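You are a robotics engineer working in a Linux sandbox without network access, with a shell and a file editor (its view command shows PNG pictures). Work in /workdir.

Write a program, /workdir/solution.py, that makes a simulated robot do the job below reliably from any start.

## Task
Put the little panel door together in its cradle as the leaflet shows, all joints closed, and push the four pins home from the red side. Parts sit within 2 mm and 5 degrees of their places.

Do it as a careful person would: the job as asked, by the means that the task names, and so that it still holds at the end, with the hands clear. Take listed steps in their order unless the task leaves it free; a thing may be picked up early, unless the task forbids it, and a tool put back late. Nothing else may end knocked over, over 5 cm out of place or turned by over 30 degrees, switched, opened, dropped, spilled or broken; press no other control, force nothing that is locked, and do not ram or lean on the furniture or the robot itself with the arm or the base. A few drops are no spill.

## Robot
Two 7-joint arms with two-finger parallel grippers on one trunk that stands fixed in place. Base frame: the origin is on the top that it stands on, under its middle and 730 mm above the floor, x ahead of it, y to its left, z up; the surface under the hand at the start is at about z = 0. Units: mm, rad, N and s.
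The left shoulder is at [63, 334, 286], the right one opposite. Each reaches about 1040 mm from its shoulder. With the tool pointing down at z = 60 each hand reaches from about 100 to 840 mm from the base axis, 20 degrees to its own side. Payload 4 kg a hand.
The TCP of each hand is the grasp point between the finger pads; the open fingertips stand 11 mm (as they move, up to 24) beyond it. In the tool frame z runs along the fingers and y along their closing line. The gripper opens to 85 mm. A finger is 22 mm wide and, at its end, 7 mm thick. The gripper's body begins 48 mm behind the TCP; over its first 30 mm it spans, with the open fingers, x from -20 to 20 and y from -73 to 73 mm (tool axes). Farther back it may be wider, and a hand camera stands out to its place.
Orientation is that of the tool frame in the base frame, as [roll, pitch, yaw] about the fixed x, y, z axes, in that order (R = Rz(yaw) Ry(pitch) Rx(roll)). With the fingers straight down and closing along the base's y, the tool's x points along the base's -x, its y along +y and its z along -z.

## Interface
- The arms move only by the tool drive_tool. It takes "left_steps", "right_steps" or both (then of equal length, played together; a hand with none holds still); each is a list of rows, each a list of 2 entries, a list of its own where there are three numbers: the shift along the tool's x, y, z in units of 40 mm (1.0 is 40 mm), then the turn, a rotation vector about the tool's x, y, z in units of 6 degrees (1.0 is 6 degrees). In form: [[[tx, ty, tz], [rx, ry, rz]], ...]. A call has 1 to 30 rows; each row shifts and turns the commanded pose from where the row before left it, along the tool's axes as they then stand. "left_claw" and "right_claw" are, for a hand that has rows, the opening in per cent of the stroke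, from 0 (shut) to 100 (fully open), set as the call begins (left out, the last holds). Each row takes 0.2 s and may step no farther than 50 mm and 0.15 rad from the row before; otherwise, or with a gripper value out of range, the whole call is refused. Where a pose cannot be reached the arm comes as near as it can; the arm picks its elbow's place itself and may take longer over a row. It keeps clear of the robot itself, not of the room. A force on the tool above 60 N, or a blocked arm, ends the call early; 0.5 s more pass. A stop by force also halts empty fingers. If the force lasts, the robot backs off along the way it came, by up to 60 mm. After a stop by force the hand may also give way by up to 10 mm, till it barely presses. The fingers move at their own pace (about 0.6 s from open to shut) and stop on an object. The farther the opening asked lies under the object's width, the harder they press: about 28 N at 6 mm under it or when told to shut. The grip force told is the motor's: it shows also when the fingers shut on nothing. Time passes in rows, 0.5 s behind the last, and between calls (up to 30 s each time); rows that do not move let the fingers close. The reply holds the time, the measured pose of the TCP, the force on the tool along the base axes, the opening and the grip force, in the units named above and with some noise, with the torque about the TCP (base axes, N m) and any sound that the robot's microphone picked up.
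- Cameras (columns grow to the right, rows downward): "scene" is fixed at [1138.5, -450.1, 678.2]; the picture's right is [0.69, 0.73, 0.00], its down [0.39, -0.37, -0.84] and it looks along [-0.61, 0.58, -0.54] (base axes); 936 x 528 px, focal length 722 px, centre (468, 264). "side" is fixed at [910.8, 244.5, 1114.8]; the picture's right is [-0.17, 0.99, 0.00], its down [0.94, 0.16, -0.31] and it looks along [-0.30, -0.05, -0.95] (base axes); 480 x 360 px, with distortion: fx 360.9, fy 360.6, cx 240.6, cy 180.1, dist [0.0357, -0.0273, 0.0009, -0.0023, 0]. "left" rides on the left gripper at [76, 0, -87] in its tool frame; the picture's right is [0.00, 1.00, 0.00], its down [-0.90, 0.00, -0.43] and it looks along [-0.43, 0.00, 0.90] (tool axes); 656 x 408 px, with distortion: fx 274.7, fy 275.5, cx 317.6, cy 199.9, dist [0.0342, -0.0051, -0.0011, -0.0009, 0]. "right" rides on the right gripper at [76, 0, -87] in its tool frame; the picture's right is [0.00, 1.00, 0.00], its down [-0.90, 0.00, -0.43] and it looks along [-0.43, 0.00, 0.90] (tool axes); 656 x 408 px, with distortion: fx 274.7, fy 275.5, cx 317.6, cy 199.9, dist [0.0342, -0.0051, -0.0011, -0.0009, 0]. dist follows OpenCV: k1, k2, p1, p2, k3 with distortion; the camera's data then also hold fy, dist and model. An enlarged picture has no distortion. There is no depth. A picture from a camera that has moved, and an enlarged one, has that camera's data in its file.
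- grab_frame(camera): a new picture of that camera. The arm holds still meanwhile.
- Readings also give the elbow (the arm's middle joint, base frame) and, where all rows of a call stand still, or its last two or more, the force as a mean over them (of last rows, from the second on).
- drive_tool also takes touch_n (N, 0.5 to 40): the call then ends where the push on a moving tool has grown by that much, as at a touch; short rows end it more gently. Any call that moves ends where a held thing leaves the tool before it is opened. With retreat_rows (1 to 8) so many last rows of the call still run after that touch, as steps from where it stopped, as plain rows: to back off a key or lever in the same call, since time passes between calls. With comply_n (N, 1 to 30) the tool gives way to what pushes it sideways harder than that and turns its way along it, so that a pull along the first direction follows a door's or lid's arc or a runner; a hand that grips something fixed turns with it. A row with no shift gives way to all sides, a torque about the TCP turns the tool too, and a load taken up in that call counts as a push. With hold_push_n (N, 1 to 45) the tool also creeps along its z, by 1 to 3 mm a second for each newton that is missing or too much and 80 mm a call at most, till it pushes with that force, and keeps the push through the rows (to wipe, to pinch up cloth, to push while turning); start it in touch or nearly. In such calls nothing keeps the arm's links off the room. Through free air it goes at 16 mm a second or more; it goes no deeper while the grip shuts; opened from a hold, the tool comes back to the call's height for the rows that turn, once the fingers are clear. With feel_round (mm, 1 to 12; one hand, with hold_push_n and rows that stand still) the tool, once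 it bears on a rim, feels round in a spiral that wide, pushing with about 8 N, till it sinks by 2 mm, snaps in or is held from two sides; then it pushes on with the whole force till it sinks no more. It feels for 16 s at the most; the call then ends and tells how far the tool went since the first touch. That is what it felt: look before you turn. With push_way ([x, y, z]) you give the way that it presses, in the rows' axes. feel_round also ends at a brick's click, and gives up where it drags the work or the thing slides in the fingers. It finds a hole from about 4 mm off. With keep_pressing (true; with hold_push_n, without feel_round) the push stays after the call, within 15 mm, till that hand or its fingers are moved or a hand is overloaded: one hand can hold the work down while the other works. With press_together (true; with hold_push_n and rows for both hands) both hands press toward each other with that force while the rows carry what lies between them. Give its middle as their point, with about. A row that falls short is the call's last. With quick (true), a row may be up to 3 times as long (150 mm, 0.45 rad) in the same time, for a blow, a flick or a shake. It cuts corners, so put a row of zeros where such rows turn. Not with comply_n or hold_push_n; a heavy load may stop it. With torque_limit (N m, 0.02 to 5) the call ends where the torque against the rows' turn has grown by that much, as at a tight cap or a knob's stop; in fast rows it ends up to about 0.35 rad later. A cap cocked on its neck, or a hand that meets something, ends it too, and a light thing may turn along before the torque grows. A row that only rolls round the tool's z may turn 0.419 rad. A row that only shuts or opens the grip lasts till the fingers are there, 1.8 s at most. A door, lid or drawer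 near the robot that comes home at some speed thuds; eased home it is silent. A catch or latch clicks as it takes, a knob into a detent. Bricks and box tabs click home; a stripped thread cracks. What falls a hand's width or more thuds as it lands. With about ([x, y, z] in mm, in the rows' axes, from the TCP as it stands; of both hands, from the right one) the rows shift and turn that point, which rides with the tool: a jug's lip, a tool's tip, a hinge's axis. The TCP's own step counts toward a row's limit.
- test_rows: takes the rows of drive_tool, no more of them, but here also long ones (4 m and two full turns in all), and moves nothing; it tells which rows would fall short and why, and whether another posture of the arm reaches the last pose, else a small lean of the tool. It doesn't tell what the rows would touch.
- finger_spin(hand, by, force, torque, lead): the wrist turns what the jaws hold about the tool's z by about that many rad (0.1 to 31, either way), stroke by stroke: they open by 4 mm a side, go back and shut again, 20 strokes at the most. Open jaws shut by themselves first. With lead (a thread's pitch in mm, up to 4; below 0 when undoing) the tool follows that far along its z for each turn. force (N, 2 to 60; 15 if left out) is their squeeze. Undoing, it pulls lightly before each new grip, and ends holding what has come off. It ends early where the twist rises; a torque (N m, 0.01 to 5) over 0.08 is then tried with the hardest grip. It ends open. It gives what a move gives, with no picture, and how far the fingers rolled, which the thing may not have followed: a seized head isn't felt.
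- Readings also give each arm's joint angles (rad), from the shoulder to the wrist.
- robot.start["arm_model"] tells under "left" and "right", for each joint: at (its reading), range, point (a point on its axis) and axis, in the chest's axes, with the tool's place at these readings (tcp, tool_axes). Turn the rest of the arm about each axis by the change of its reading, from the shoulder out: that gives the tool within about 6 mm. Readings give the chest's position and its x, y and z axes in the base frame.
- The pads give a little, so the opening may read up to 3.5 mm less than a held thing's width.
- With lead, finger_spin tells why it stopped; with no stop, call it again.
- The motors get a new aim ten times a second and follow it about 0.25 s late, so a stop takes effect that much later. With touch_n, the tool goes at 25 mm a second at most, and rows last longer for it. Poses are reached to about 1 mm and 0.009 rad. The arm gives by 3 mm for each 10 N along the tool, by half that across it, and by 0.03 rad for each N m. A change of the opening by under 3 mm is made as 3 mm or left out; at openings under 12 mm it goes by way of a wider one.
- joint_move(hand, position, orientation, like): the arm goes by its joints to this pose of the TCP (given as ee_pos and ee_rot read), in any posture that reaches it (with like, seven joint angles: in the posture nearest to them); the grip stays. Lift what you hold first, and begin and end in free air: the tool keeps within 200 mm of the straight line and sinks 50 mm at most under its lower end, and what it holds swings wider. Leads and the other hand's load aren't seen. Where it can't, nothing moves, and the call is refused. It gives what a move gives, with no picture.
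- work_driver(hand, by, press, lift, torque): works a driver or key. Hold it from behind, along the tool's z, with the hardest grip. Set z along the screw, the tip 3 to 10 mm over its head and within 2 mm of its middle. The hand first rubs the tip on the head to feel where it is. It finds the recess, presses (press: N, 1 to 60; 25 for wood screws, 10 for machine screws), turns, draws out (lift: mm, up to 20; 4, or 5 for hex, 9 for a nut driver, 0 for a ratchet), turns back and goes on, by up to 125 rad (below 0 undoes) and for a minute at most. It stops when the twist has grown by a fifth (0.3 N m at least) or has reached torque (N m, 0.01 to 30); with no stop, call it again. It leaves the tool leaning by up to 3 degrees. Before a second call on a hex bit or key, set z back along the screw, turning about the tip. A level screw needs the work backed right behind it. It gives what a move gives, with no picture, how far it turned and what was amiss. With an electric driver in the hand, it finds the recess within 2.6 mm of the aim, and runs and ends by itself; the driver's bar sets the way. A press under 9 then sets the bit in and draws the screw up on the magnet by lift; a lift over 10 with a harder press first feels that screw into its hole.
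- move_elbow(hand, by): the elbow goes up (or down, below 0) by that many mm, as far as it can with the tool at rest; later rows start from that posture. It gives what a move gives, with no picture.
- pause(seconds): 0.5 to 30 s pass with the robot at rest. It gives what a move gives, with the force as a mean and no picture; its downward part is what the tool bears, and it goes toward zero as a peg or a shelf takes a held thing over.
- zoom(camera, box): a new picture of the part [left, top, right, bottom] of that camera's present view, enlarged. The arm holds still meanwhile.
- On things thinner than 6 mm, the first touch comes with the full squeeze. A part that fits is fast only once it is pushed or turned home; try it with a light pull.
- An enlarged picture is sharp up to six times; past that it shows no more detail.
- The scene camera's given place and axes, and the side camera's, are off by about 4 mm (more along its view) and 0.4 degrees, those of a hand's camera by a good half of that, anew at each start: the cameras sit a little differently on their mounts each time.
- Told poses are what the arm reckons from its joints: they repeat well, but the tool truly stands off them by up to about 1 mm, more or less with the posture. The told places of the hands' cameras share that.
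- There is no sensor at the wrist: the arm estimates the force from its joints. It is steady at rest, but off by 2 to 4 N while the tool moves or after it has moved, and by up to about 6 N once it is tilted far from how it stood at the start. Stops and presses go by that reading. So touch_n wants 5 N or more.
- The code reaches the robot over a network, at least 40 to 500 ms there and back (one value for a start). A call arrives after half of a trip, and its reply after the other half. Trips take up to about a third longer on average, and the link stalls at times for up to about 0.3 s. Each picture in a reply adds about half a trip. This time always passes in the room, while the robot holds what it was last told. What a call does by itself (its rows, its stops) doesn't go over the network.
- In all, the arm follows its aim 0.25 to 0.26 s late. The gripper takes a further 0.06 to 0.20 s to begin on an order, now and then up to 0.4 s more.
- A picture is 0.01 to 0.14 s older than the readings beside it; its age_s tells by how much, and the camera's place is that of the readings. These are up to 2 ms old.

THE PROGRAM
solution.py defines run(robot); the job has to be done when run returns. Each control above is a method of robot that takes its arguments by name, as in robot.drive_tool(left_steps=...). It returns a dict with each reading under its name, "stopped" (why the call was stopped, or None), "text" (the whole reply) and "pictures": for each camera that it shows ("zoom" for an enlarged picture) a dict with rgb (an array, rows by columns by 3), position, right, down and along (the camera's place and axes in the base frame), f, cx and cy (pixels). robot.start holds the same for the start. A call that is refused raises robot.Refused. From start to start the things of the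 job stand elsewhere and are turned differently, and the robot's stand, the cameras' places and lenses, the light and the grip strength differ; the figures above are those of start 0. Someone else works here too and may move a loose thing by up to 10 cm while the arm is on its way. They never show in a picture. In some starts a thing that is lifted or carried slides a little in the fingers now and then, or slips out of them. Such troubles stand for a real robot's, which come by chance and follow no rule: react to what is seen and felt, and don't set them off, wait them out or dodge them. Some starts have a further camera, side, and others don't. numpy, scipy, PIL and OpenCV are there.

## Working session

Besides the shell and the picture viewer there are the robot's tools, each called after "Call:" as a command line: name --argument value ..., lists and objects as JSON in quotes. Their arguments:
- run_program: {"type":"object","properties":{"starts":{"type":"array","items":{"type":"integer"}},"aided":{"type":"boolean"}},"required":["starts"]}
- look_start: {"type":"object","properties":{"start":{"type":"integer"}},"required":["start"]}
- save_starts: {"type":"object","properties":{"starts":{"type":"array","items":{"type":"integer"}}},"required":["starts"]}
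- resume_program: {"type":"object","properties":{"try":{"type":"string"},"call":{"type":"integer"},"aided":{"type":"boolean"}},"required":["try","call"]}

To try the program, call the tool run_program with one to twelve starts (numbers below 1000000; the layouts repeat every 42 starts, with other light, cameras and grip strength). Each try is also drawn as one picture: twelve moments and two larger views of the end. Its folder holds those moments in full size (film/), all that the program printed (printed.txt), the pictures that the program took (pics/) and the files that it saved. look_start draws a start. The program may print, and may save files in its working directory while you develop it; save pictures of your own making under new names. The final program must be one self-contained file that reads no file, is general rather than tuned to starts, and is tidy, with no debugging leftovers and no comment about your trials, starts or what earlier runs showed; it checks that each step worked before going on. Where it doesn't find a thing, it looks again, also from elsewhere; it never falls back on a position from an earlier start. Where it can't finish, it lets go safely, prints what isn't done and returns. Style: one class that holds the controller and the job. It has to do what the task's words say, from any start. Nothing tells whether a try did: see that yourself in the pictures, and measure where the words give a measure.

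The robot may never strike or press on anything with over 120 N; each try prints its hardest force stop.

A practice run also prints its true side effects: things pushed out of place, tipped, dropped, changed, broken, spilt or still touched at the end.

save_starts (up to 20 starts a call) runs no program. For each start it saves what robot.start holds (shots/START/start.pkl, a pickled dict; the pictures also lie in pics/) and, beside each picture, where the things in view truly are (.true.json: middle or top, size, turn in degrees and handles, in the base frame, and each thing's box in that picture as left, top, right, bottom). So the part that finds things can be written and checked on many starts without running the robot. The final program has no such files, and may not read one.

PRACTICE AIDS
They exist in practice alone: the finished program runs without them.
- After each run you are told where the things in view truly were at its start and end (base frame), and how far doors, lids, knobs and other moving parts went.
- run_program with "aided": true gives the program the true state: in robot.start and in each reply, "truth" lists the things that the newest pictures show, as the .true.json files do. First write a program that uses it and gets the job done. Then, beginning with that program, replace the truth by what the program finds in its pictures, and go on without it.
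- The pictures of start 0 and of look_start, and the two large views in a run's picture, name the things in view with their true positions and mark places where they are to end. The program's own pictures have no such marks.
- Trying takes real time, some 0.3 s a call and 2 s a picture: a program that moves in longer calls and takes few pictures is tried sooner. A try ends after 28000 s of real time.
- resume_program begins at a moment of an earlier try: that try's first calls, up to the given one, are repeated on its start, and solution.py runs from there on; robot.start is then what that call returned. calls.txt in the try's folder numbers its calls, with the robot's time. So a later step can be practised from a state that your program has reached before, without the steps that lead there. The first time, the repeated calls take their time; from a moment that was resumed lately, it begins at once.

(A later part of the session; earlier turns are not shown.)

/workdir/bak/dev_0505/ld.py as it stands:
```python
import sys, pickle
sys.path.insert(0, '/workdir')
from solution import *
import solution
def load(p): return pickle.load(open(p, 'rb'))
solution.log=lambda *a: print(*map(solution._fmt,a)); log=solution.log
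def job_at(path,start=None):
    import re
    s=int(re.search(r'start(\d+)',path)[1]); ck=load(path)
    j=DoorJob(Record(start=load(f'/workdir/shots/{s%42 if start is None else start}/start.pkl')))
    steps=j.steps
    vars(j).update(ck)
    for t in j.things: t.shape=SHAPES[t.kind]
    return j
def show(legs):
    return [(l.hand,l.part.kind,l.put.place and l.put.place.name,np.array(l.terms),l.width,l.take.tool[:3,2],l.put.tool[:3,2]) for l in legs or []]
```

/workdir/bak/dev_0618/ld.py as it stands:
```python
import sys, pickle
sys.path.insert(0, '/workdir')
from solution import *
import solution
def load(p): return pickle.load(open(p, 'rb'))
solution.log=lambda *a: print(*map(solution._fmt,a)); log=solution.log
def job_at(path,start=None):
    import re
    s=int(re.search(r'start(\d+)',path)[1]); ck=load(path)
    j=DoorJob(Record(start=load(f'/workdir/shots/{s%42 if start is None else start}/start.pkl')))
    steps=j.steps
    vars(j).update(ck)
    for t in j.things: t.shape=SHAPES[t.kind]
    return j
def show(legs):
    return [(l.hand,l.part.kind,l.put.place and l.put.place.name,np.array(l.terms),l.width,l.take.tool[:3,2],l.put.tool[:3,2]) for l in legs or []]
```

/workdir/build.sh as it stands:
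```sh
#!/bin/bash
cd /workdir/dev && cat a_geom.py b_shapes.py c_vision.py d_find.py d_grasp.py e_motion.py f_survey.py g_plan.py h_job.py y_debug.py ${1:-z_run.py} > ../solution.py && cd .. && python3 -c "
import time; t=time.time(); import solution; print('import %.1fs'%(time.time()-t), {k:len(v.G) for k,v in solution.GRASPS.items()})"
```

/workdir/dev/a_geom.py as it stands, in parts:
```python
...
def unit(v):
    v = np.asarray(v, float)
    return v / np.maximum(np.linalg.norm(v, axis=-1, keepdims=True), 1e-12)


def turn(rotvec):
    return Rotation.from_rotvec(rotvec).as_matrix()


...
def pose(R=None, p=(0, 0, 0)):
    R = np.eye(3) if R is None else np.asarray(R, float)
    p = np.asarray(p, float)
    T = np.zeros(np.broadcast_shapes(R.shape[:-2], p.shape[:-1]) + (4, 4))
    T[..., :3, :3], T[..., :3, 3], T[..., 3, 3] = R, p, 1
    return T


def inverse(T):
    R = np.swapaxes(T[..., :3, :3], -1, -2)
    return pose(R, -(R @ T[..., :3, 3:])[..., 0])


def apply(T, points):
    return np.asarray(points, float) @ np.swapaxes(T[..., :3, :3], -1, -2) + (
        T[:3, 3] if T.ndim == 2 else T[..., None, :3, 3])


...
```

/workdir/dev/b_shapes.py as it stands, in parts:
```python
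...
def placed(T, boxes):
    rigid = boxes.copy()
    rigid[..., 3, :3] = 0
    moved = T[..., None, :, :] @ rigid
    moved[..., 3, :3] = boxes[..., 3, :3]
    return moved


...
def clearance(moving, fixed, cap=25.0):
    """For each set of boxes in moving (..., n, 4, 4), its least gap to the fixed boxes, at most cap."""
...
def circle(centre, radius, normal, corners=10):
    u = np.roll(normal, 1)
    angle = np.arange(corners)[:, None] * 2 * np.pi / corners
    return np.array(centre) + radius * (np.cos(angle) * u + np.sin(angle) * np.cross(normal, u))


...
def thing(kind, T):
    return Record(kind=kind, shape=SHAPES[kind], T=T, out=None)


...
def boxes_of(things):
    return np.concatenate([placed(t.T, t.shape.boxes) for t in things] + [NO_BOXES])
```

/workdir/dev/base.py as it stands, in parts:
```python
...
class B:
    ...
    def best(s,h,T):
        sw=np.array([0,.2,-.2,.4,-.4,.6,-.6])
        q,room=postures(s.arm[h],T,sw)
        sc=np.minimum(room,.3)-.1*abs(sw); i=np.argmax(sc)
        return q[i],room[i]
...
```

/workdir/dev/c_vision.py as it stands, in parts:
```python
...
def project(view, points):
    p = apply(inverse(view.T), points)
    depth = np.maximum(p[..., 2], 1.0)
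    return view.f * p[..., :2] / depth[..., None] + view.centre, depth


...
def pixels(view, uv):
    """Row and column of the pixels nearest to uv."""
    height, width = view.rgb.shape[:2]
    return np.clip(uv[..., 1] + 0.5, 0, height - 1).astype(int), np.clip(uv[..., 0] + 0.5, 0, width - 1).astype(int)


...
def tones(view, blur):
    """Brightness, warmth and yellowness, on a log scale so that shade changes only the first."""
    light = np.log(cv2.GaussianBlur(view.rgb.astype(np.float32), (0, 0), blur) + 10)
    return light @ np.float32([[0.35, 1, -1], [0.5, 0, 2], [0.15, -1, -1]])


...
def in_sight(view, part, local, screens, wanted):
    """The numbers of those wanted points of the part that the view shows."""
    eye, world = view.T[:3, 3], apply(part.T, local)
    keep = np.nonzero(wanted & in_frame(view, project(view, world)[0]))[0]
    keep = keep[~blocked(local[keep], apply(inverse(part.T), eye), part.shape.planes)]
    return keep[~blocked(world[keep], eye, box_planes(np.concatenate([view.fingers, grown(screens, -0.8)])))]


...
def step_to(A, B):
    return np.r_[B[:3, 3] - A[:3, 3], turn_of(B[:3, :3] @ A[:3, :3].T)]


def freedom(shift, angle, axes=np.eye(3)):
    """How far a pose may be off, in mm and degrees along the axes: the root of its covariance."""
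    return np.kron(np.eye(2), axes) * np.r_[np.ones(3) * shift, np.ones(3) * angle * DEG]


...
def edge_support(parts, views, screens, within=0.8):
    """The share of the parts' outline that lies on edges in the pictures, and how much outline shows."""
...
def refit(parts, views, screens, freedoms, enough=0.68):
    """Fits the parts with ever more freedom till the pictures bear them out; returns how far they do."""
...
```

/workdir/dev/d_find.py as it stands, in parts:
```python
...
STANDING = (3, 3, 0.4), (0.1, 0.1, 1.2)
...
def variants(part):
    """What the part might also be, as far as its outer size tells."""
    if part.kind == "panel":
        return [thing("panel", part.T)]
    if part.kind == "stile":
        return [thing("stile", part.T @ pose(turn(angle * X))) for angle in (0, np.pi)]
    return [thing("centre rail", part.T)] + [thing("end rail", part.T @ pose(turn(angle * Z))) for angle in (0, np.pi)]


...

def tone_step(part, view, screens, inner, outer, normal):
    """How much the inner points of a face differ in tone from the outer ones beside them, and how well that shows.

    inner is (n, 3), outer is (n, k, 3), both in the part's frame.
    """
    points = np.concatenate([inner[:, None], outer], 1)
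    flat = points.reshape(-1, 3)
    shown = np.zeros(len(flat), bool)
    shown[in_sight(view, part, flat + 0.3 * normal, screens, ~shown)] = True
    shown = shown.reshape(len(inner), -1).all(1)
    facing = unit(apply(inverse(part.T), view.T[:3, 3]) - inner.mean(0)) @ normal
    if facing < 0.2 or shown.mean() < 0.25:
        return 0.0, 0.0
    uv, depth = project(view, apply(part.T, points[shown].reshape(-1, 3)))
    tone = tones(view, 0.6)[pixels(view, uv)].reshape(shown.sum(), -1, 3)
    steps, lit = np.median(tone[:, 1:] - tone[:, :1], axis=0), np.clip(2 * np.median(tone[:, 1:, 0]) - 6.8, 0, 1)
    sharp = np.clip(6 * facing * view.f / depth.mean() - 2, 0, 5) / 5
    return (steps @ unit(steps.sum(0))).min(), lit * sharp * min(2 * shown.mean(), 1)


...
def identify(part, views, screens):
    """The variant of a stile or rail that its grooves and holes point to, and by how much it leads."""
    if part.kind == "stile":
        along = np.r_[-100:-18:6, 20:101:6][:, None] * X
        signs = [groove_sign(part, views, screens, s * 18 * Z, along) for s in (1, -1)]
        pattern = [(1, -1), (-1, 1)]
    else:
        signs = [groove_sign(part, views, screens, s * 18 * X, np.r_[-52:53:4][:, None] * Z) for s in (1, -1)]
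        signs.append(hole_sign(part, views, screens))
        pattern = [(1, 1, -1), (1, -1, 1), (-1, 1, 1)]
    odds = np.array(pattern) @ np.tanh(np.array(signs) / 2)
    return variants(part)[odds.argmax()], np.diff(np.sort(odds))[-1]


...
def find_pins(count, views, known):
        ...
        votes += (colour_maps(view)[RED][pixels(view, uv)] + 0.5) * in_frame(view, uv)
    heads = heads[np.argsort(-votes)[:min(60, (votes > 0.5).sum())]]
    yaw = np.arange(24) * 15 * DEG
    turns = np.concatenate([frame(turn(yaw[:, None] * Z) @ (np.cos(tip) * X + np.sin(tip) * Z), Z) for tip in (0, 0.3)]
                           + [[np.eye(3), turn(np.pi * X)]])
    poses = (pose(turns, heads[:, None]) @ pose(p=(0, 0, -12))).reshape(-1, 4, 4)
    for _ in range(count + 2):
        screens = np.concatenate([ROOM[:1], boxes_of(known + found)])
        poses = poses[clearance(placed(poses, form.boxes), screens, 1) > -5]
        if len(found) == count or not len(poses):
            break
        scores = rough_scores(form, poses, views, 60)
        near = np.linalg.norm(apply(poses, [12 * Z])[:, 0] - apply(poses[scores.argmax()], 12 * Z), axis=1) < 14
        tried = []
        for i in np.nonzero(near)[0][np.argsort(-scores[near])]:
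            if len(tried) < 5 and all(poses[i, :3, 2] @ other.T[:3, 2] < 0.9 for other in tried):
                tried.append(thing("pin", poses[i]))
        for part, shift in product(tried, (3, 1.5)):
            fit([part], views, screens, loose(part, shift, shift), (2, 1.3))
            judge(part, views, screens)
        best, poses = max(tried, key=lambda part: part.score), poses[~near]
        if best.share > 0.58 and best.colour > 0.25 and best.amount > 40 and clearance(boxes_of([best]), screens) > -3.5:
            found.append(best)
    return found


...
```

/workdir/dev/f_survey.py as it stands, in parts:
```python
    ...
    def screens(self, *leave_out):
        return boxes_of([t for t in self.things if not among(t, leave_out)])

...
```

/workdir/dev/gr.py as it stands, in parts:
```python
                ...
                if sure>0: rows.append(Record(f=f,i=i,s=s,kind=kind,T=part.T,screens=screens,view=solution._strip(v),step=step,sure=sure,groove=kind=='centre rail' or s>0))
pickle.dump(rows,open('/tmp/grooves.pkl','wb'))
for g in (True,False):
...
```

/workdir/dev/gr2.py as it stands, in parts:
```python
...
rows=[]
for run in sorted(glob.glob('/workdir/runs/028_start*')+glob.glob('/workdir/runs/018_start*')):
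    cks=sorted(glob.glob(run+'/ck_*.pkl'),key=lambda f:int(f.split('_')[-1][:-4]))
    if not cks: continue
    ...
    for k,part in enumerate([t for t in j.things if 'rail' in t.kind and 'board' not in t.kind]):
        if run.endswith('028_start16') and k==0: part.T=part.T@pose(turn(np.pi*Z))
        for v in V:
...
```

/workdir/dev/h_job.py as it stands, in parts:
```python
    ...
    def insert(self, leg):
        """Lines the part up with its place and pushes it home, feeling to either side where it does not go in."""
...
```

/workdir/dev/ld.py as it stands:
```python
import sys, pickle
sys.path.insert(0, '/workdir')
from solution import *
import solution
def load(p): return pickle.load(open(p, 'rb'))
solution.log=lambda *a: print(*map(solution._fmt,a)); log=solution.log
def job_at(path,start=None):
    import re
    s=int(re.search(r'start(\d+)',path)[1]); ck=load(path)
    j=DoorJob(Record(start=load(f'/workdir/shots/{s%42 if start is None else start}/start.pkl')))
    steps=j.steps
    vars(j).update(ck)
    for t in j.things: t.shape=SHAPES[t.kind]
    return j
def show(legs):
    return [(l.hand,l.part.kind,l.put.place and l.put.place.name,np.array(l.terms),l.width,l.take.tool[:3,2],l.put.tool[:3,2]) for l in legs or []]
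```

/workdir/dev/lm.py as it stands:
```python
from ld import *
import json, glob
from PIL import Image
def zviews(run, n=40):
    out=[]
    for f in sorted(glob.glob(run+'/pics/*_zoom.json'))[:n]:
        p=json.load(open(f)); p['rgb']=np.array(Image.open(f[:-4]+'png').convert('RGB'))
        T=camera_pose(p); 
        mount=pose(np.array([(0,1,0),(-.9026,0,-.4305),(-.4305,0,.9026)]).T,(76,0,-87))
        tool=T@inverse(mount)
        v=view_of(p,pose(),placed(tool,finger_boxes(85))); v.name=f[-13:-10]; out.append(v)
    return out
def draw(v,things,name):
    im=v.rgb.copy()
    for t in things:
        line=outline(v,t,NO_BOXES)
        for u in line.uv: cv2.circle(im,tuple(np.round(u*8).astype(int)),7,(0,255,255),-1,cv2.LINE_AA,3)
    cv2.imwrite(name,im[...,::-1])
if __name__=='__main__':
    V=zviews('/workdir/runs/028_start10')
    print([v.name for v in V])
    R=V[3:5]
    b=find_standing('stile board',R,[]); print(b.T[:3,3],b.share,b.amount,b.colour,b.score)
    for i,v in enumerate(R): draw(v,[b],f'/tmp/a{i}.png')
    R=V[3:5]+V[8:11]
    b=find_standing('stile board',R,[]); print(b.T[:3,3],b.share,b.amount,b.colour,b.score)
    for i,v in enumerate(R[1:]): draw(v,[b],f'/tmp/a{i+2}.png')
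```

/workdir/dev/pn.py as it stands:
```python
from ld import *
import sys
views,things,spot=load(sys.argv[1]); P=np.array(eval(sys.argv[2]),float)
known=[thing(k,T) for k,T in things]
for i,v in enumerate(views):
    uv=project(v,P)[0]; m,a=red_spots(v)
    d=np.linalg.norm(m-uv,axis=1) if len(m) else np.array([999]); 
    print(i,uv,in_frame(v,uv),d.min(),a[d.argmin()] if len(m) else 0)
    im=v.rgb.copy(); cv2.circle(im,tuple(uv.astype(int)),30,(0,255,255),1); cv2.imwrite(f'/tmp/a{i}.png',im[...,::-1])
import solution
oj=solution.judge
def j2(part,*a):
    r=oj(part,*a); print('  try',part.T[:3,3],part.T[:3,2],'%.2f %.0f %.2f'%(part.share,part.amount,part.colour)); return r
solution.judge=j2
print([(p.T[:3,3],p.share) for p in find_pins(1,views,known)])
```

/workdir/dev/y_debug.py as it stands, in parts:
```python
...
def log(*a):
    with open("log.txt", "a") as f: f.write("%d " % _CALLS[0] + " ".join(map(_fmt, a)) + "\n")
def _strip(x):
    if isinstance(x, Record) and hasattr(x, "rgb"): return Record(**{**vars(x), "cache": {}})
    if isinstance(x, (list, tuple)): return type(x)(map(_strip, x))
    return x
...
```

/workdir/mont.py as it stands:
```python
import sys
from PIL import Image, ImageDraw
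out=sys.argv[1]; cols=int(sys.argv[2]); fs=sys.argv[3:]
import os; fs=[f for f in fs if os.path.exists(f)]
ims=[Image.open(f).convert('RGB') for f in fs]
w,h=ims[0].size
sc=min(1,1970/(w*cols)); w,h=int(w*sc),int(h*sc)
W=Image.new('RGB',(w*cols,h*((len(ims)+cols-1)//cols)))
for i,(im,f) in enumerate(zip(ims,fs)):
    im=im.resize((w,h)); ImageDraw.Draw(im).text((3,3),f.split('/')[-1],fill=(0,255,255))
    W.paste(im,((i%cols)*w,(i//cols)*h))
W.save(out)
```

View /tmp/m.png

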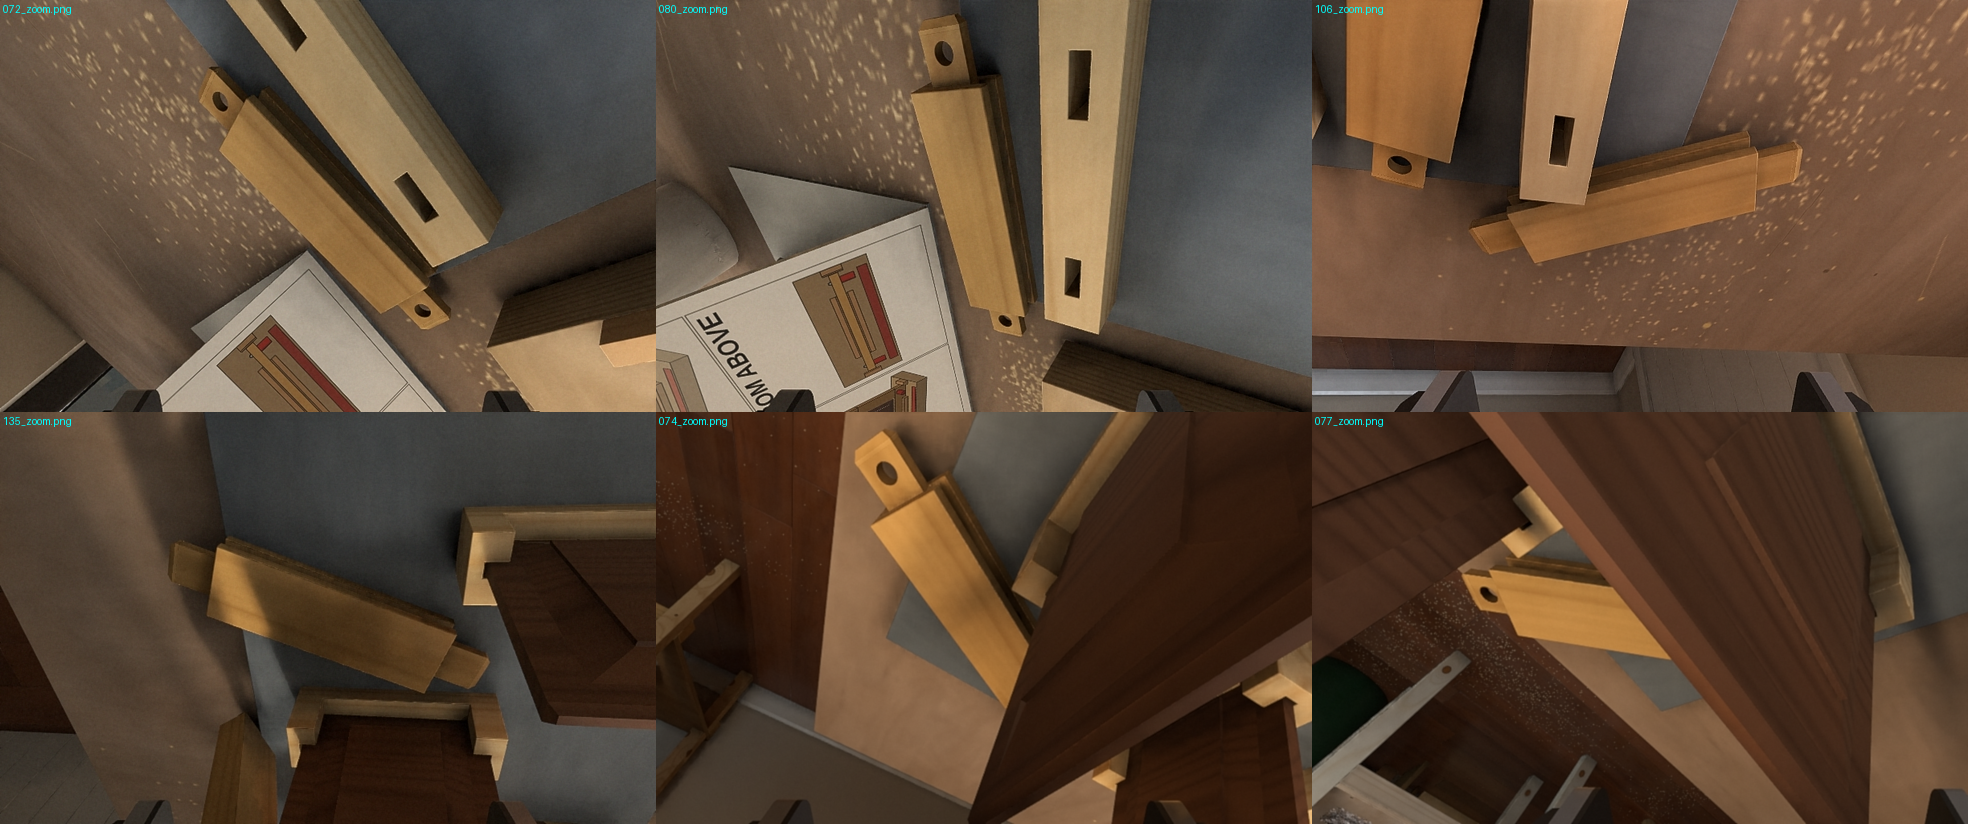

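```bash
cd /workdir/dev && cat > gr3.py <<'E'
from lm import *
import os
if not os.path.exists('/tmp/g3.pkl'):
    rows=[]
    for run in sorted(glob.glob('/workdir/runs/028_start*')+glob.glob('/workdir/runs/018_start[2346]')):
        cks=sorted(glob.glob(run+'/ck_*.pkl'),key=lambda f:int(f.split('_')[-1][:-4]))
        if not cks: continue
        j=job_at(cks[0]); n=int(cks[0].split('_')[-1][:-4])
        V=[v for v in zviews(run,90) if int(v.name)<n*1.3+5]
        for k,part in enumerate([t for t in j.things if 'rail' in t.kind and 'board' not in t.kind]):
            if run.endswith('028_start16') and k==0: part.T=part.T@pose(turn(np.pi*Z))
            for v in V:
                v.T=v.told@j.mount_fix['left']
                if np.linalg.norm(v.T[:3,3]-part.T[:3,3])>300 or np.linalg.norm(project(v,part.T[:3,3])[0]-(328,204))>60: continue
                sc=j.screens(part)
                if edge_support([part],[v],sc)[0]<0.5: continue
                for s in (1,-1): rows.append(Record(f=run[-11:]+' '+v.name,s=s,kind=part.kind,T=part.T,screens=sc,view=solution._strip(v),groove=part.kind=='centre rail' or s>0))
    for r in load('/tmp/grooves.pkl'):
        if not ('028_start16' in r.f and 225<int(r.f[-7:-4])<260): r.f=r.f[-24:]; rows.append(r)
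    pickle.dump(rows,open('/tmp/g3.pkl','wb'))
rows=load('/tmp/g3.pkl'); out=[]
for r in rows:
    part=thing(r.kind,r.T); view=r.view; face=r.s*18*X; normal=unit(face)
    across=np.linspace(-6.5,6.5,14)
    points=face+np.r_[-52:53:4][:,None,None]*Z+across[:,None]*Y
    flat=points.reshape(-1,3); shown=np.zeros(len(flat),bool)
    shown[in_sight(view,part,flat+0.3*normal,r.screens,~shown)]=True
    shown=shown.reshape(len(points),-1).all(1)
    facing=unit(apply(inverse(part.T),view.T[:3,3])-face)@normal
    if facing<0.2 or shown.mean()<0.25: continue
    uv,depth=project(view,apply(part.T,points[shown].reshape(-1,3)))
    tone=tones(view,0.6)[pixels(view,uv)].reshape(shown.sum(),-1,3)
    p=np.median(tone-tone.mean(1,keepdims=True),0)*(1,.7,.7)
    res=[]
    for deg in (1,2):
        A=np.vander(across,deg+1); e=p-A@np.linalg.lstsq(A,p,rcond=None)[0]; res.append(np.sqrt((e**2).sum(1).mean())); 
    res.append(np.sqrt((e[:,0]**2).mean()))
    sharp=np.clip(6*facing*view.f/depth.mean()-2,0,5)/5*min(2*shown.mean(),1)
    out.append((*res,sharp,r.groove,np.median(tone[...,0]),r.f))
bins=np.r_[0:0.1:0.01,0.15,0.2,1]
for k in range(3):
  print('measure',k)
  for g in (True,False):
    a=np.array([(r[k],r[3]) for r in out if r[4]==g]); print(g,len(a),np.histogram(a[:,0],bins=bins,weights=a[:,1])[0].round(1))
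for r in out:
    if (r[4] and r[1]<0.06) or (not r[4] and r[1]>0.025): log(tuple(100*np.array(r[:3])),r[3:])
E
python3 gr3.py
```

```text
measure 0
True 218 [  0.    0.    0.    1.    1.1   0.8   0.8   0.2   2.    5.4   8.  122.6]
False 96 [ 0.   2.9 40.7 14.4  1.3  0.   0.   0.   0.   0.   0.   0. ]
measure 1
True 218 [ 0.   0.   0.3  1.8  1.2  1.   1.8  2.   2.6 24.5 18.1 88.5]
False 96 [ 0.   4.9 46.3  7.8  0.3  0.   0.   0.   0.   0.   0.   0. ]
measure 2
True 218 [ 0.   0.   1.2  0.9  2.   1.   1.   3.8  3.  23.4 23.1 82.2]
False 96 [ 0.  16.6 41.7  0.9  0.   0.   0.   0.   0.   0.   0.   0. ]
(3.48 2.63 2.36) (1.00 False 4.07 /018_start2 069)
(3.39 2.97 2.63) (1.00 False 3.82 /018_start3 084)
(2.83 2.64 2.35) (0.82 False 3.88 /018_start4 082)
(3.61 3.16 2.82) (0.96 False 3.83 028_start11 115)
(2.91 2.66 2.36) (1.00 False 4.03 028_start11 128)
(4.23 3.83 3.67) (0.52 True 3.91 028_start11 135)
(4.61 3.04 2.30) (0.24 True 3.99 028_start11 142)
(3.39 3.10 1.20) (0.49 False 3.65 028_start12 075)
(10.16 4.89 4.36) (0.47 True 4.67 028_start14 092)
(5.67 5.40 4.88) (0.80 True 3.85 028_start15 085)
(3.70 3.57 3.18) (0.89 False 3.52 028_start16 072)
(3.92 3.65 3.00) (0.70 False 3.54 028_start16 080)
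(6.78 4.99 4.73) (0.77 True 4.25 028_start16 119)
(3.34 3.07 2.49) (1.00 False 3.88 028_start17 075)
(7.91 5.83 5.54) (0.17 True 4.50 028_start17 082)
(4.55 4.07 1.18) (0.27 False 3.79 028_start22 081)
(2.27 1.92 1.83) (0.00 True 4.50 028_start22 055)
(4.21 2.85 2.59) (1.00 False 4.02 /028_start5 078)
(2.76 2.73 2.52) (0.98 False 4.65 /028_start7 072)
(3.13 3.02 2.75) (1.00 False 3.81 /028_start8 072)
(4.08 3.68 3.11) (0.36 True 4.54 18_start22/sight_146.pkl)
(3.80 3.47 2.99) (0.32 True 4.53 18_start22/sight_149.pkl)
(3.93 3.34 2.82) (0.32 True 4.54 18_start22/sight_157.pkl)
(3.23 2.80 2.37) (0.31 True 4.56 18_start22/sight_161.pkl)
(2.53 2.51 2.18) (0.88 False 5.03 018_start3/sight_194.pkl)
(2.74 2.72 2.43) (0.84 False 5.02 018_start3/sight_202.pkl)
(2.77 2.74 2.45) (0.84 False 5.15 018_start3/sight_206.pkl)
(2.62 2.59 2.20) (0.71 False 4.98 018_start5/sight_164.pkl)
(3.40 2.80 2.26) (0.05 False 4.52 018_start6/sight_192.pkl)
(3.59 2.94 2.41) (0.06 False 4.53 018_start6/sight_195.pkl)
(3.12 2.85 2.53) (1.00 False 4.61 018_start8/sight_171.pkl)
(3.35 3.17 2.92) (1.00 False 4.62 018_start8/sight_174.pkl)
(2.82 2.56 2.29) (1.00 False 4.63 018_start8/sight_182.pkl)
(2.87 2.52 2.25) (1.00 False 4.66 018_start8/sight_186.pkl)
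(2.92 2.67 1.90) (0.05 False 4.30 28_start11/sight_180.pkl)
(3.03 2.98 2.56) (0.37 False 4.05 28_start12/sight_154.pkl)
(3.73 3.28 2.66) (0.37 False 4.01 28_start12/sight_157.pkl)
(3.38 2.81 2.40) (0.35 False 4.14 28_start12/sight_170.pkl)
(3.12 2.94 2.63) (0.48 False 5.03 28_start13/sight_144.pkl)
(3.24 3.10 2.81) (0.44 False 5.02 28_start13/sight_147.pkl)
(3.29 3.02 2.72) (0.40 False 5.02 28_start13/sight_155.pkl)
(2.62 2.56 2.31) (0.39 False 5.05 28_start13/sight_159.pkl)
(2.99 2.85 2.32) (0.23 False 5.22 28_start14/sight_199.pkl)
(2.75 2.65 2.20) (0.21 False 5.22 28_start14/sight_202.pkl)
(3.05 2.95 2.48) (0.20 False 5.21 28_start14/sight_210.pkl)
(2.83 2.77 2.29) (0.38 False 5.23 28_start14/sight_214.pkl)
(2.53 2.52 2.22) (0.67 False 5.09 28_start15/sight_144.pkl)
(2.74 2.70 2.36) (0.65 False 5.18 28_start15/sight_157.pkl)
(2.80 2.50 2.20) (0.31 False 4.27 28_start16/sight_203.pkl)
(3.56 2.98 2.44) (0.28 False 4.25 28_start16/sight_206.pkl)
(3.57 3.03 2.38) (0.26 False 4.25 28_start16/sight_215.pkl)
(3.65 3.07 2.57) (0.27 False 4.31 28_start16/sight_219.pkl)
(2.67 2.59 2.41) (1.00 False 5.06 28_start22/hover_147.pkl)
(3.64 3.46 2.41) (0.02 False 4.07 28_start22/sight_178.pkl)
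(3.12 2.68 2.34) (0.74 False 4.97 028_start5/sight_155.pkl)
(2.92 2.62 2.32) (1.00 False 4.62 028_start8/sight_210.pkl)
(3.10 2.83 2.57) (1.00 False 4.64 028_start8/sight_221.pkl)
(2.91 2.54 2.33) (1.00 False 4.66 028_start8/sight_225.pkl)
```

```bash
cd /workdir && mkdir -p bak/dev_0800 && cp dev/*.py bak/dev_0800/ && python3 - <<'E'
def sub(path, old, new, count=1):
    s=open(path).read(); assert s.count(old)>=1, (path, old); open(path,'w').write(s.replace(old,new))
s=open('dev/d_find.py').read()
old=s[s.index("def tone_step("):s.index("    odds = np.array(pattern)")]
new='''def tones_on(part, view, screens, rows, normal):
    """The tones along those rows of points on a face of the part that the view shows, and how well it shows them."""
    points = rows.reshape(-1, 3)
    shown = np.zeros(len(points), bool)
    shown[in_sight(view, part, points + 0.3 * normal, screens, ~shown)] = True
    shown = shown.reshape(len(rows), -1).all(1)
    facing = unit(apply(inverse(part.T), view.T[:3, 3]) - points.mean(0)) @ normal
    if facing < 0.2 or shown.mean() < 0.25:
        return np.zeros(rows.shape), 0.0
    uv, depth = project(view, apply(part.T, rows[shown]))
    sharp = np.clip(6 * facing * view.f / depth.mean() - 2, 0, 5) / 5
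    return tones(view, 0.6)[pixels(view, uv)], sharp * min(2 * shown.mean(), 1)


def groove_sign(part, views, screens, face, along):
    """The evidence for a groove in the face with this middle: across it, the tone does not change evenly."""
    across, sign = np.linspace(-6.5, 6.5, 14), 0.0
    for view in views:
        tone, sure = tones_on(part, view, screens, face + along[:, None] + across[:, None] * Y, unit(face))
        profile = np.median(tone - tone.mean(1, keepdims=True), axis=0) * (1, 0.7, 0.7)
        uneven = profile - profile.mean(0) - np.outer(across, across @ profile) / (across @ across)
        sign += sure * np.clip((np.sqrt(uneven.var(0).sum()) - 0.047) / 0.015, -1, 1)
    return sign


def hole_sign(part, views, screens):
    """The evidence for holes in a rail's tenons: their middles differ in tone from both sides."""
    sign = 0.0
    for view, side, end in product(views, (1, -1), (1, -1)):
        hole = np.array((0, 2.8 * side, 71 * end))
        beside = circle(hole, 0.5, Y, 8)
        rows = np.stack([circle(hole, 1.6, Y, 8), beside + 7 * X, beside - 7 * X], 1)
        tone, sure = tones_on(part, view, screens, rows, side * Y)
        step = np.linalg.norm(np.median(tone[:, 1:] - tone[:, :1], axis=0), axis=-1).min()
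        sign += 0.5 * sure * np.clip((step - 0.2) / 0.1, -1, 1)
    return sign


def identify(part, views, screens):
    """The variant of a stile or rail that its grooves and holes point to, and by how much it leads."""
    if part.kind == "stile":
        along = np.r_[-100:-18:6, 20:101:6][:, None] * X
        signs = [groove_sign(part, views, screens, s * 18 * Z, along) for s in (1, -1)]
        pattern = [(1, -1), (-1, 1)]
    else:
        signs = [groove_sign(part, views, screens, s * 18 * X, np.r_[-52:53:4][:, None] * Z) for s in (1, -1)]
        signs.append(hole_sign(part, views, screens))
        pattern = [(1, 1, -1), (1, -1, 1), (-1, 1, 1)]
'''
open('dev/d_find.py','w').write(s.replace(old,new))
sub('dev/d_find.py',"""        if best.share > 0.58 and best.colour > 0.25 and best.amount > 40 and clearance(boxes_of([best]), screens) > -3.5:
""","""        if best.share > 0.58 and best.colour > 0.25 and best.amount > 30 and clearance(boxes_of([best])[:1], screens) > -6:
""")
sub('dev/d_find.py',"poses = poses[clearance(placed(poses, form.boxes), screens, 1) > -5]","poses = poses[clearance(placed(poses, form.boxes[:1]), screens, 1) > -7]")
E
./build.sh; cat > /tmp/t.py <<'E'
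import sys; sys.path.insert(0,'/workdir/dev')
from lm import *
for s in (5,7,8,11,12,13,14,15,16,17,22):
    tr=[t for t in json.load(open(f'/workdir/shots/{s}/pics/000_scene.true.json'))['things'] if 'leaf' in t['name']]
    fs=sorted(glob.glob(f'/workdir/runs/028_start{s}/board_*.pkl')); out=[]
    for f in fs:
        views,things=load(f); known=[thing(k,T) for k,T in things]
        lf=[t for t in known if t.kind=='leaflet'][0]; T0=lf.T; sc=boxes_of([t for t in known if t is not lf])
        sh=refit([lf],views,sc,[freedom(*STANDING)])
        out.append((step_to(T0,lf.T),sh,edge_support([lf],views,sc)[1]))
    log(s,out, T0[:3,3], tr[0].get('centre') if tr else None)
E
cd dev; python3 /tmp/t.py; python3 pn.py ../runs/028_start11/search_056.pkl "(336,-59,7)" | tail -1;  ls ../runs/028_start17/search*; grep -E "TRUTH-OFF draw|search|found|RESULT" ../runs/028_start17/log.txt | awk '$1>700' | cut -c1-150 | head -30
```

```text
import 2.1s {'stile': 752, 'end rail': 1092, 'centre rail': 546, 'panel': 104, 'pin': 712}
5 (([0.0 0.0 0.0][0.0 0.0 0.0] 0.37 583.34) ([4.5 -0.6 -0.0][0.0 0.0 0.2] 0.54 416.77)) [208.0 71.3 0.0] None
7 (([-2.3 5.2 0.2][-0.1 -0.0 0.4] 0.62 311.31) ([0.5 1.0 1.1][0.1 0.0 0.2] 0.55 507.62)) [250.5 208.8 -0.2] (252.00 209.00 133.00)
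8 (([-2.2 3.7 0.4][-0.1 0.0 0.1] 0.56 225.56) ([-3.0 1.6 1.0][0.0 -0.2 0.2] 0.59 347.39)) [328.2 317.2 1.3] (326.00 319.00 133.00)
11 (([0.8 5.9 0.8][-0.1 -0.0 0.6] 0.53 380.53) ([-1.9 4.1 0.6][0.2 -0.1 0.2] 0.51 480.70)) [260.7 172.9 0.0] (263.00 177.00 133.00)
12 (([0.0 0.0 0.0][0.0 0.0 0.0] 0.43 224.22) ([2.9 -1.7 -0.6][-0.0 0.0 -0.0] 0.62 387.91)) [293.8 270.4 0.3] (294.00 270.00 133.00)
13 (([-0.3 3.2 -0.1][-0.1 0.1 0.5] 0.68 242.39) ([5.2 1.5 -0.7][-0.1 -0.0 0.3] 0.53 552.24)) [251.2 218.3 0.4] (254.00 221.00 133.00)
14 (([0.7 2.2 0.3][-0.1 0.0 0.7] 0.55 386.24) ([1.2 1.5 0.2][0.0 -0.0 0.9] 0.54 222.91)) [257.2 245.1 -0.1] (260.00 246.00 133.00)
15 (([-1.9 -3.5 0.2][-0.1 0.0 0.2] 0.52 425.57) ([2.2 -3.6 -0.0][-0.0 -0.0 -0.4] 0.60 512.07)) [258.5 201.3 0.0] (260.00 196.00 133.00)
16 (([-1.1 -0.0 1.2][0.0 -0.2 -0.2] 0.55 449.65) ([0.6 0.7 -0.3][0.0 0.1 -0.4] 0.66 380.09)) [263.0 116.0 0.4] (262.00 117.00 133.00)
17 (([0.0 0.0 0.0][0.0 0.0 0.0] 0.41 425.78) ([0.0 0.0 0.0][0.0 0.0 0.0] 0.44 503.98)) [284.2 223.6 0.7] (284.00 227.00 133.00)
22 (([-3.0 3.1 0.7][-0.1 0.0 -0.2] 0.53 209.20) ([-0.3 -0.4 0.1][-0.1 0.0 0.1] 0.56 451.04)) [230.2 219.1 0.7] None
[(array([335.93, -59.61,   7.79]), 0.7461160822652795)]
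../runs/028_start17/search_395.pkl
../runs/028_start17/search_477.pkl
../runs/028_start17/search_484.pkl
../runs/028_start17/search_491.pkl
../runs/028_start17/search_496.pkl
../runs/028_start17/search_505.pkl
../runs/028_start17/search_513.pkl
../runs/028_start17/search_520.pkl
../runs/028_start17/search_526.pkl
../runs/028_start17/search_533.pkl
../runs/028_start17/search_539.pkl
../runs/028_start17/search_545.pkl
../runs/028_start17/search_552.pkl
../runs/028_start17/search_558.pkl
../runs/028_start17/search_567.pkl
../runs/028_start17/search_575.pkl
../runs/028_start17/search_581.pkl
../runs/028_start17/search_587.pkl
../runs/028_start17/search_593.pkl
../runs/028_start17/search_763.pkl
../runs/028_start17/search_769.pkl
../runs/028_start17/search_775.pkl
../runs/028_start17/search_781.pkl
../runs/028_start17/search_789.pkl
../runs/028_start17/search_797.pkl
../runs/028_start17/search_804.pkl
../runs/028_start17/search_813.pkl
../runs/028_start17/search_821.pkl
../runs/028_start17/search_829.pkl
../runs/028_start17/search_836.pkl
../runs/028_start17/search_844.pkl
../runs/028_start17/search_851.pkl
../runs/028_start17/search_857.pkl
../runs/028_start17/search_862.pkl
../runs/028_start17/search_869.pkl
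../runs/028_start17/search_875.pkl
../runs/028_start17/search_879.pkl
701 RESULT first lower pin 0.83 0.72 ([0.7 0.7] [0.7 1.8]) st[-1,0,57]/0 st[-1,0,211]/180 pi[116,-13,63]/92 pi[-118,-12,63]/92 pi[-99,-35,47]/90 ra[11
705 TRUTH-OFF drawbore pin [627.0 71.0 47.0] -89.00 90 34.35
710 RESULT first lower pin 0.00 0.00 ([-0.0 -0.0] [0.0 0.0]) st[0,-1,57]/0 st[0,0,211]/180 pi[116,-13,63]/92 pi[-117,-12,63]/92 pi[-98,-36,47]/90 ra[1
713 RESULT first lower pin 0.86 0.10 ([0.1 0.1] [1.2 1.1]) st[0,-1,57]/0 st[0,0,211]/180 pi[116,-13,63]/92 pi[-117,-12,63]/92 pi[-98,-36,47]/90 ra[116
727 REFUSED joint_move it found no way there; nothing moved
752 RESULT second upper pin 0.85 0.35 ([-0.3 -0.3] [0.5 1.4]) st[0,-1,57]/0 st[0,-2,211]/180 pi[117,-13,205]/92 pi[116,-14,62]/92 pi[-117,-12,63]/92 p
752 search right [549.0 -140.4 0.0] Counter({'pin': 1})
763 search right [543.8 -300.1 0.4] Counter({'pin': 1})
769 search right [740.0 -114.6 0.7] Counter({'pin': 1})
775 search right [360.2 -102.3 0.7] Counter({'pin': 1})
781 search left [556.3 83.2 1.1] Counter({'pin': 1})
789 search right [733.7 -306.3 0.4] Counter({'pin': 1})
797 search right [353.9 -294.0 0.4] Counter({'pin': 1})
804 search left [366.4 89.4 1.1] Counter({'pin': 1})
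813 search left [746.2 77.0 1.1] Counter({'pin': 1})
821 search left [562.5 274.9 1.4] Counter({'pin': 1})
829 search left [752.4 268.7 1.4] Counter({'pin': 1})
836 search left [372.6 281.1 1.4] Counter({'pin': 1})
844 search left [568.7 466.6 1.7] Counter({'pin': 1})
851 search left [378.8 472.7 1.7] Counter({'pin': 1})
857 search left [758.6 460.4 1.7] Counter({'pin': 1})
862 search left [575.0 658.3 2.0] Counter({'pin': 1})
869 search left [385.1 664.4 2.0] Counter({'pin': 1})
875 search left [764.9 652.1 2.0] Counter({'pin': 1})
```

```bash
cd /workdir/dev; python3 pn.py ../runs/028_start17/search_821.pkl "(627,71,47)" | tail -42; cd ..; python3 mont.py /tmp/m.png 3 /tmp/a[0-8].png
```

```text
0 [344.56 170.56] True 36.43254869641463 616
1 [403.19 205.64] True 208.0847399084972 24
2 [321.66  73.34] True 40.095215852070574 1068
3 [ 237.77 -381.75] False 598.6104385476176 55
4 [387.31 369.36] True 291.63075049627093 71
5 [ 60.8  308.54] True 333.76883405181576 15
6 [378.11 329.33] True 53.62816388750832 2895
7 [440.78  74.46] True 46.535645238429325 1289
8 [369.42 341.36] True 37.182938773281414 3657
  try [ 80.76 -31.85  12.95] [-0.   -0.96  0.3 ] 0.00 0 0.00
  try [ 80.76 -31.85  12.95] [-0.   -0.96  0.3 ] 0.00 0 0.00
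  try [ 77.65 -54.9   16.5 ] [0.26 0.97 0.  ] 0.00 0 0.00
  try [ 77.65 -54.9   16.5 ] [0.26 0.97 0.  ] 0.00 0 0.00
  try [ 88.86 -35.21  12.95] [-0.68 -0.68  0.3 ] 0.00 0 0.00
  try [ 88.86 -35.21  12.95] [-0.68 -0.68  0.3 ] 0.00 0 0.00
  try [ 92.35 -46.42  16.5 ] [-0.97  0.26  0.  ] 0.00 0 0.00
  try [ 92.35 -46.42  16.5 ] [-0.97  0.26  0.  ] 0.00 0 0.00
  try [ 89.24 -51.8   16.5 ] [-0.71  0.71  0.  ] 0.00 0 0.00
  try [ 89.24 -51.8   16.5 ] [-0.71  0.71  0.  ] 0.00 0 0.00
  try [112.46 -17.56  38.  ] [-0.26 -0.97  0.  ] 0.00 0 0.00
  try [112.46 -17.56  38.  ] [-0.26 -0.97  0.  ] 0.00 0 0.00
  try [106.38 -18.08  34.45] [ 0.25 -0.92  0.3 ] 0.00 0 0.00
  try [106.38 -18.08  34.45] [ 0.25 -0.92  0.3 ] 0.00 0 0.00
  try [106.24 -40.74  38.  ] [0.26 0.97 0.  ] 0.00 0 0.00
  try [106.24 -40.74  38.  ] [0.26 0.97 0.  ] 0.00 0 0.00
  try [120.94 -32.26  38.  ] [-0.97  0.26  0.  ] 0.00 0 0.00
  try [120.94 -32.26  38.  ] [-0.97  0.26  0.  ] 0.00 0 0.00
  try [119.28 -23.42  34.45] [-0.83 -0.48  0.3 ] 0.00 0 0.00
  try [119.28 -23.42  34.45] [-0.83 -0.48  0.3 ] 0.00 0 0.00
  try [124.42 -11.63  47.  ] [-0.26 -0.97  0.  ] 0.00 0 0.00
  try [124.42 -11.63  47.  ] [-0.26 -0.97  0.  ] 0.00 0 0.00
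  try [118.35 -12.15  43.45] [ 0.25 -0.92  0.3 ] 0.00 0 0.00
  try [118.35 -12.15  43.45] [ 0.25 -0.92  0.3 ] 0.00 0 0.00
  try [118.21 -34.81  47.  ] [0.26 0.97 0.  ] 0.00 0 0.00
  try [118.21 -34.81  47.  ] [0.26 0.97 0.  ] 0.00 0 0.00
  try [131.25 -17.49  43.45] [-0.83 -0.48  0.3 ] 0.00 0 0.00
  try [131.25 -17.49  43.45] [-0.83 -0.48  0.3 ] 0.00 0 0.00
  try [129.8  -31.71  47.  ] [-0.71  0.71  0.  ] 0.00 0 0.00
  try [129.8  -31.71  47.  ] [-0.71  0.71  0.  ] 0.00 0 0.00
[]
```

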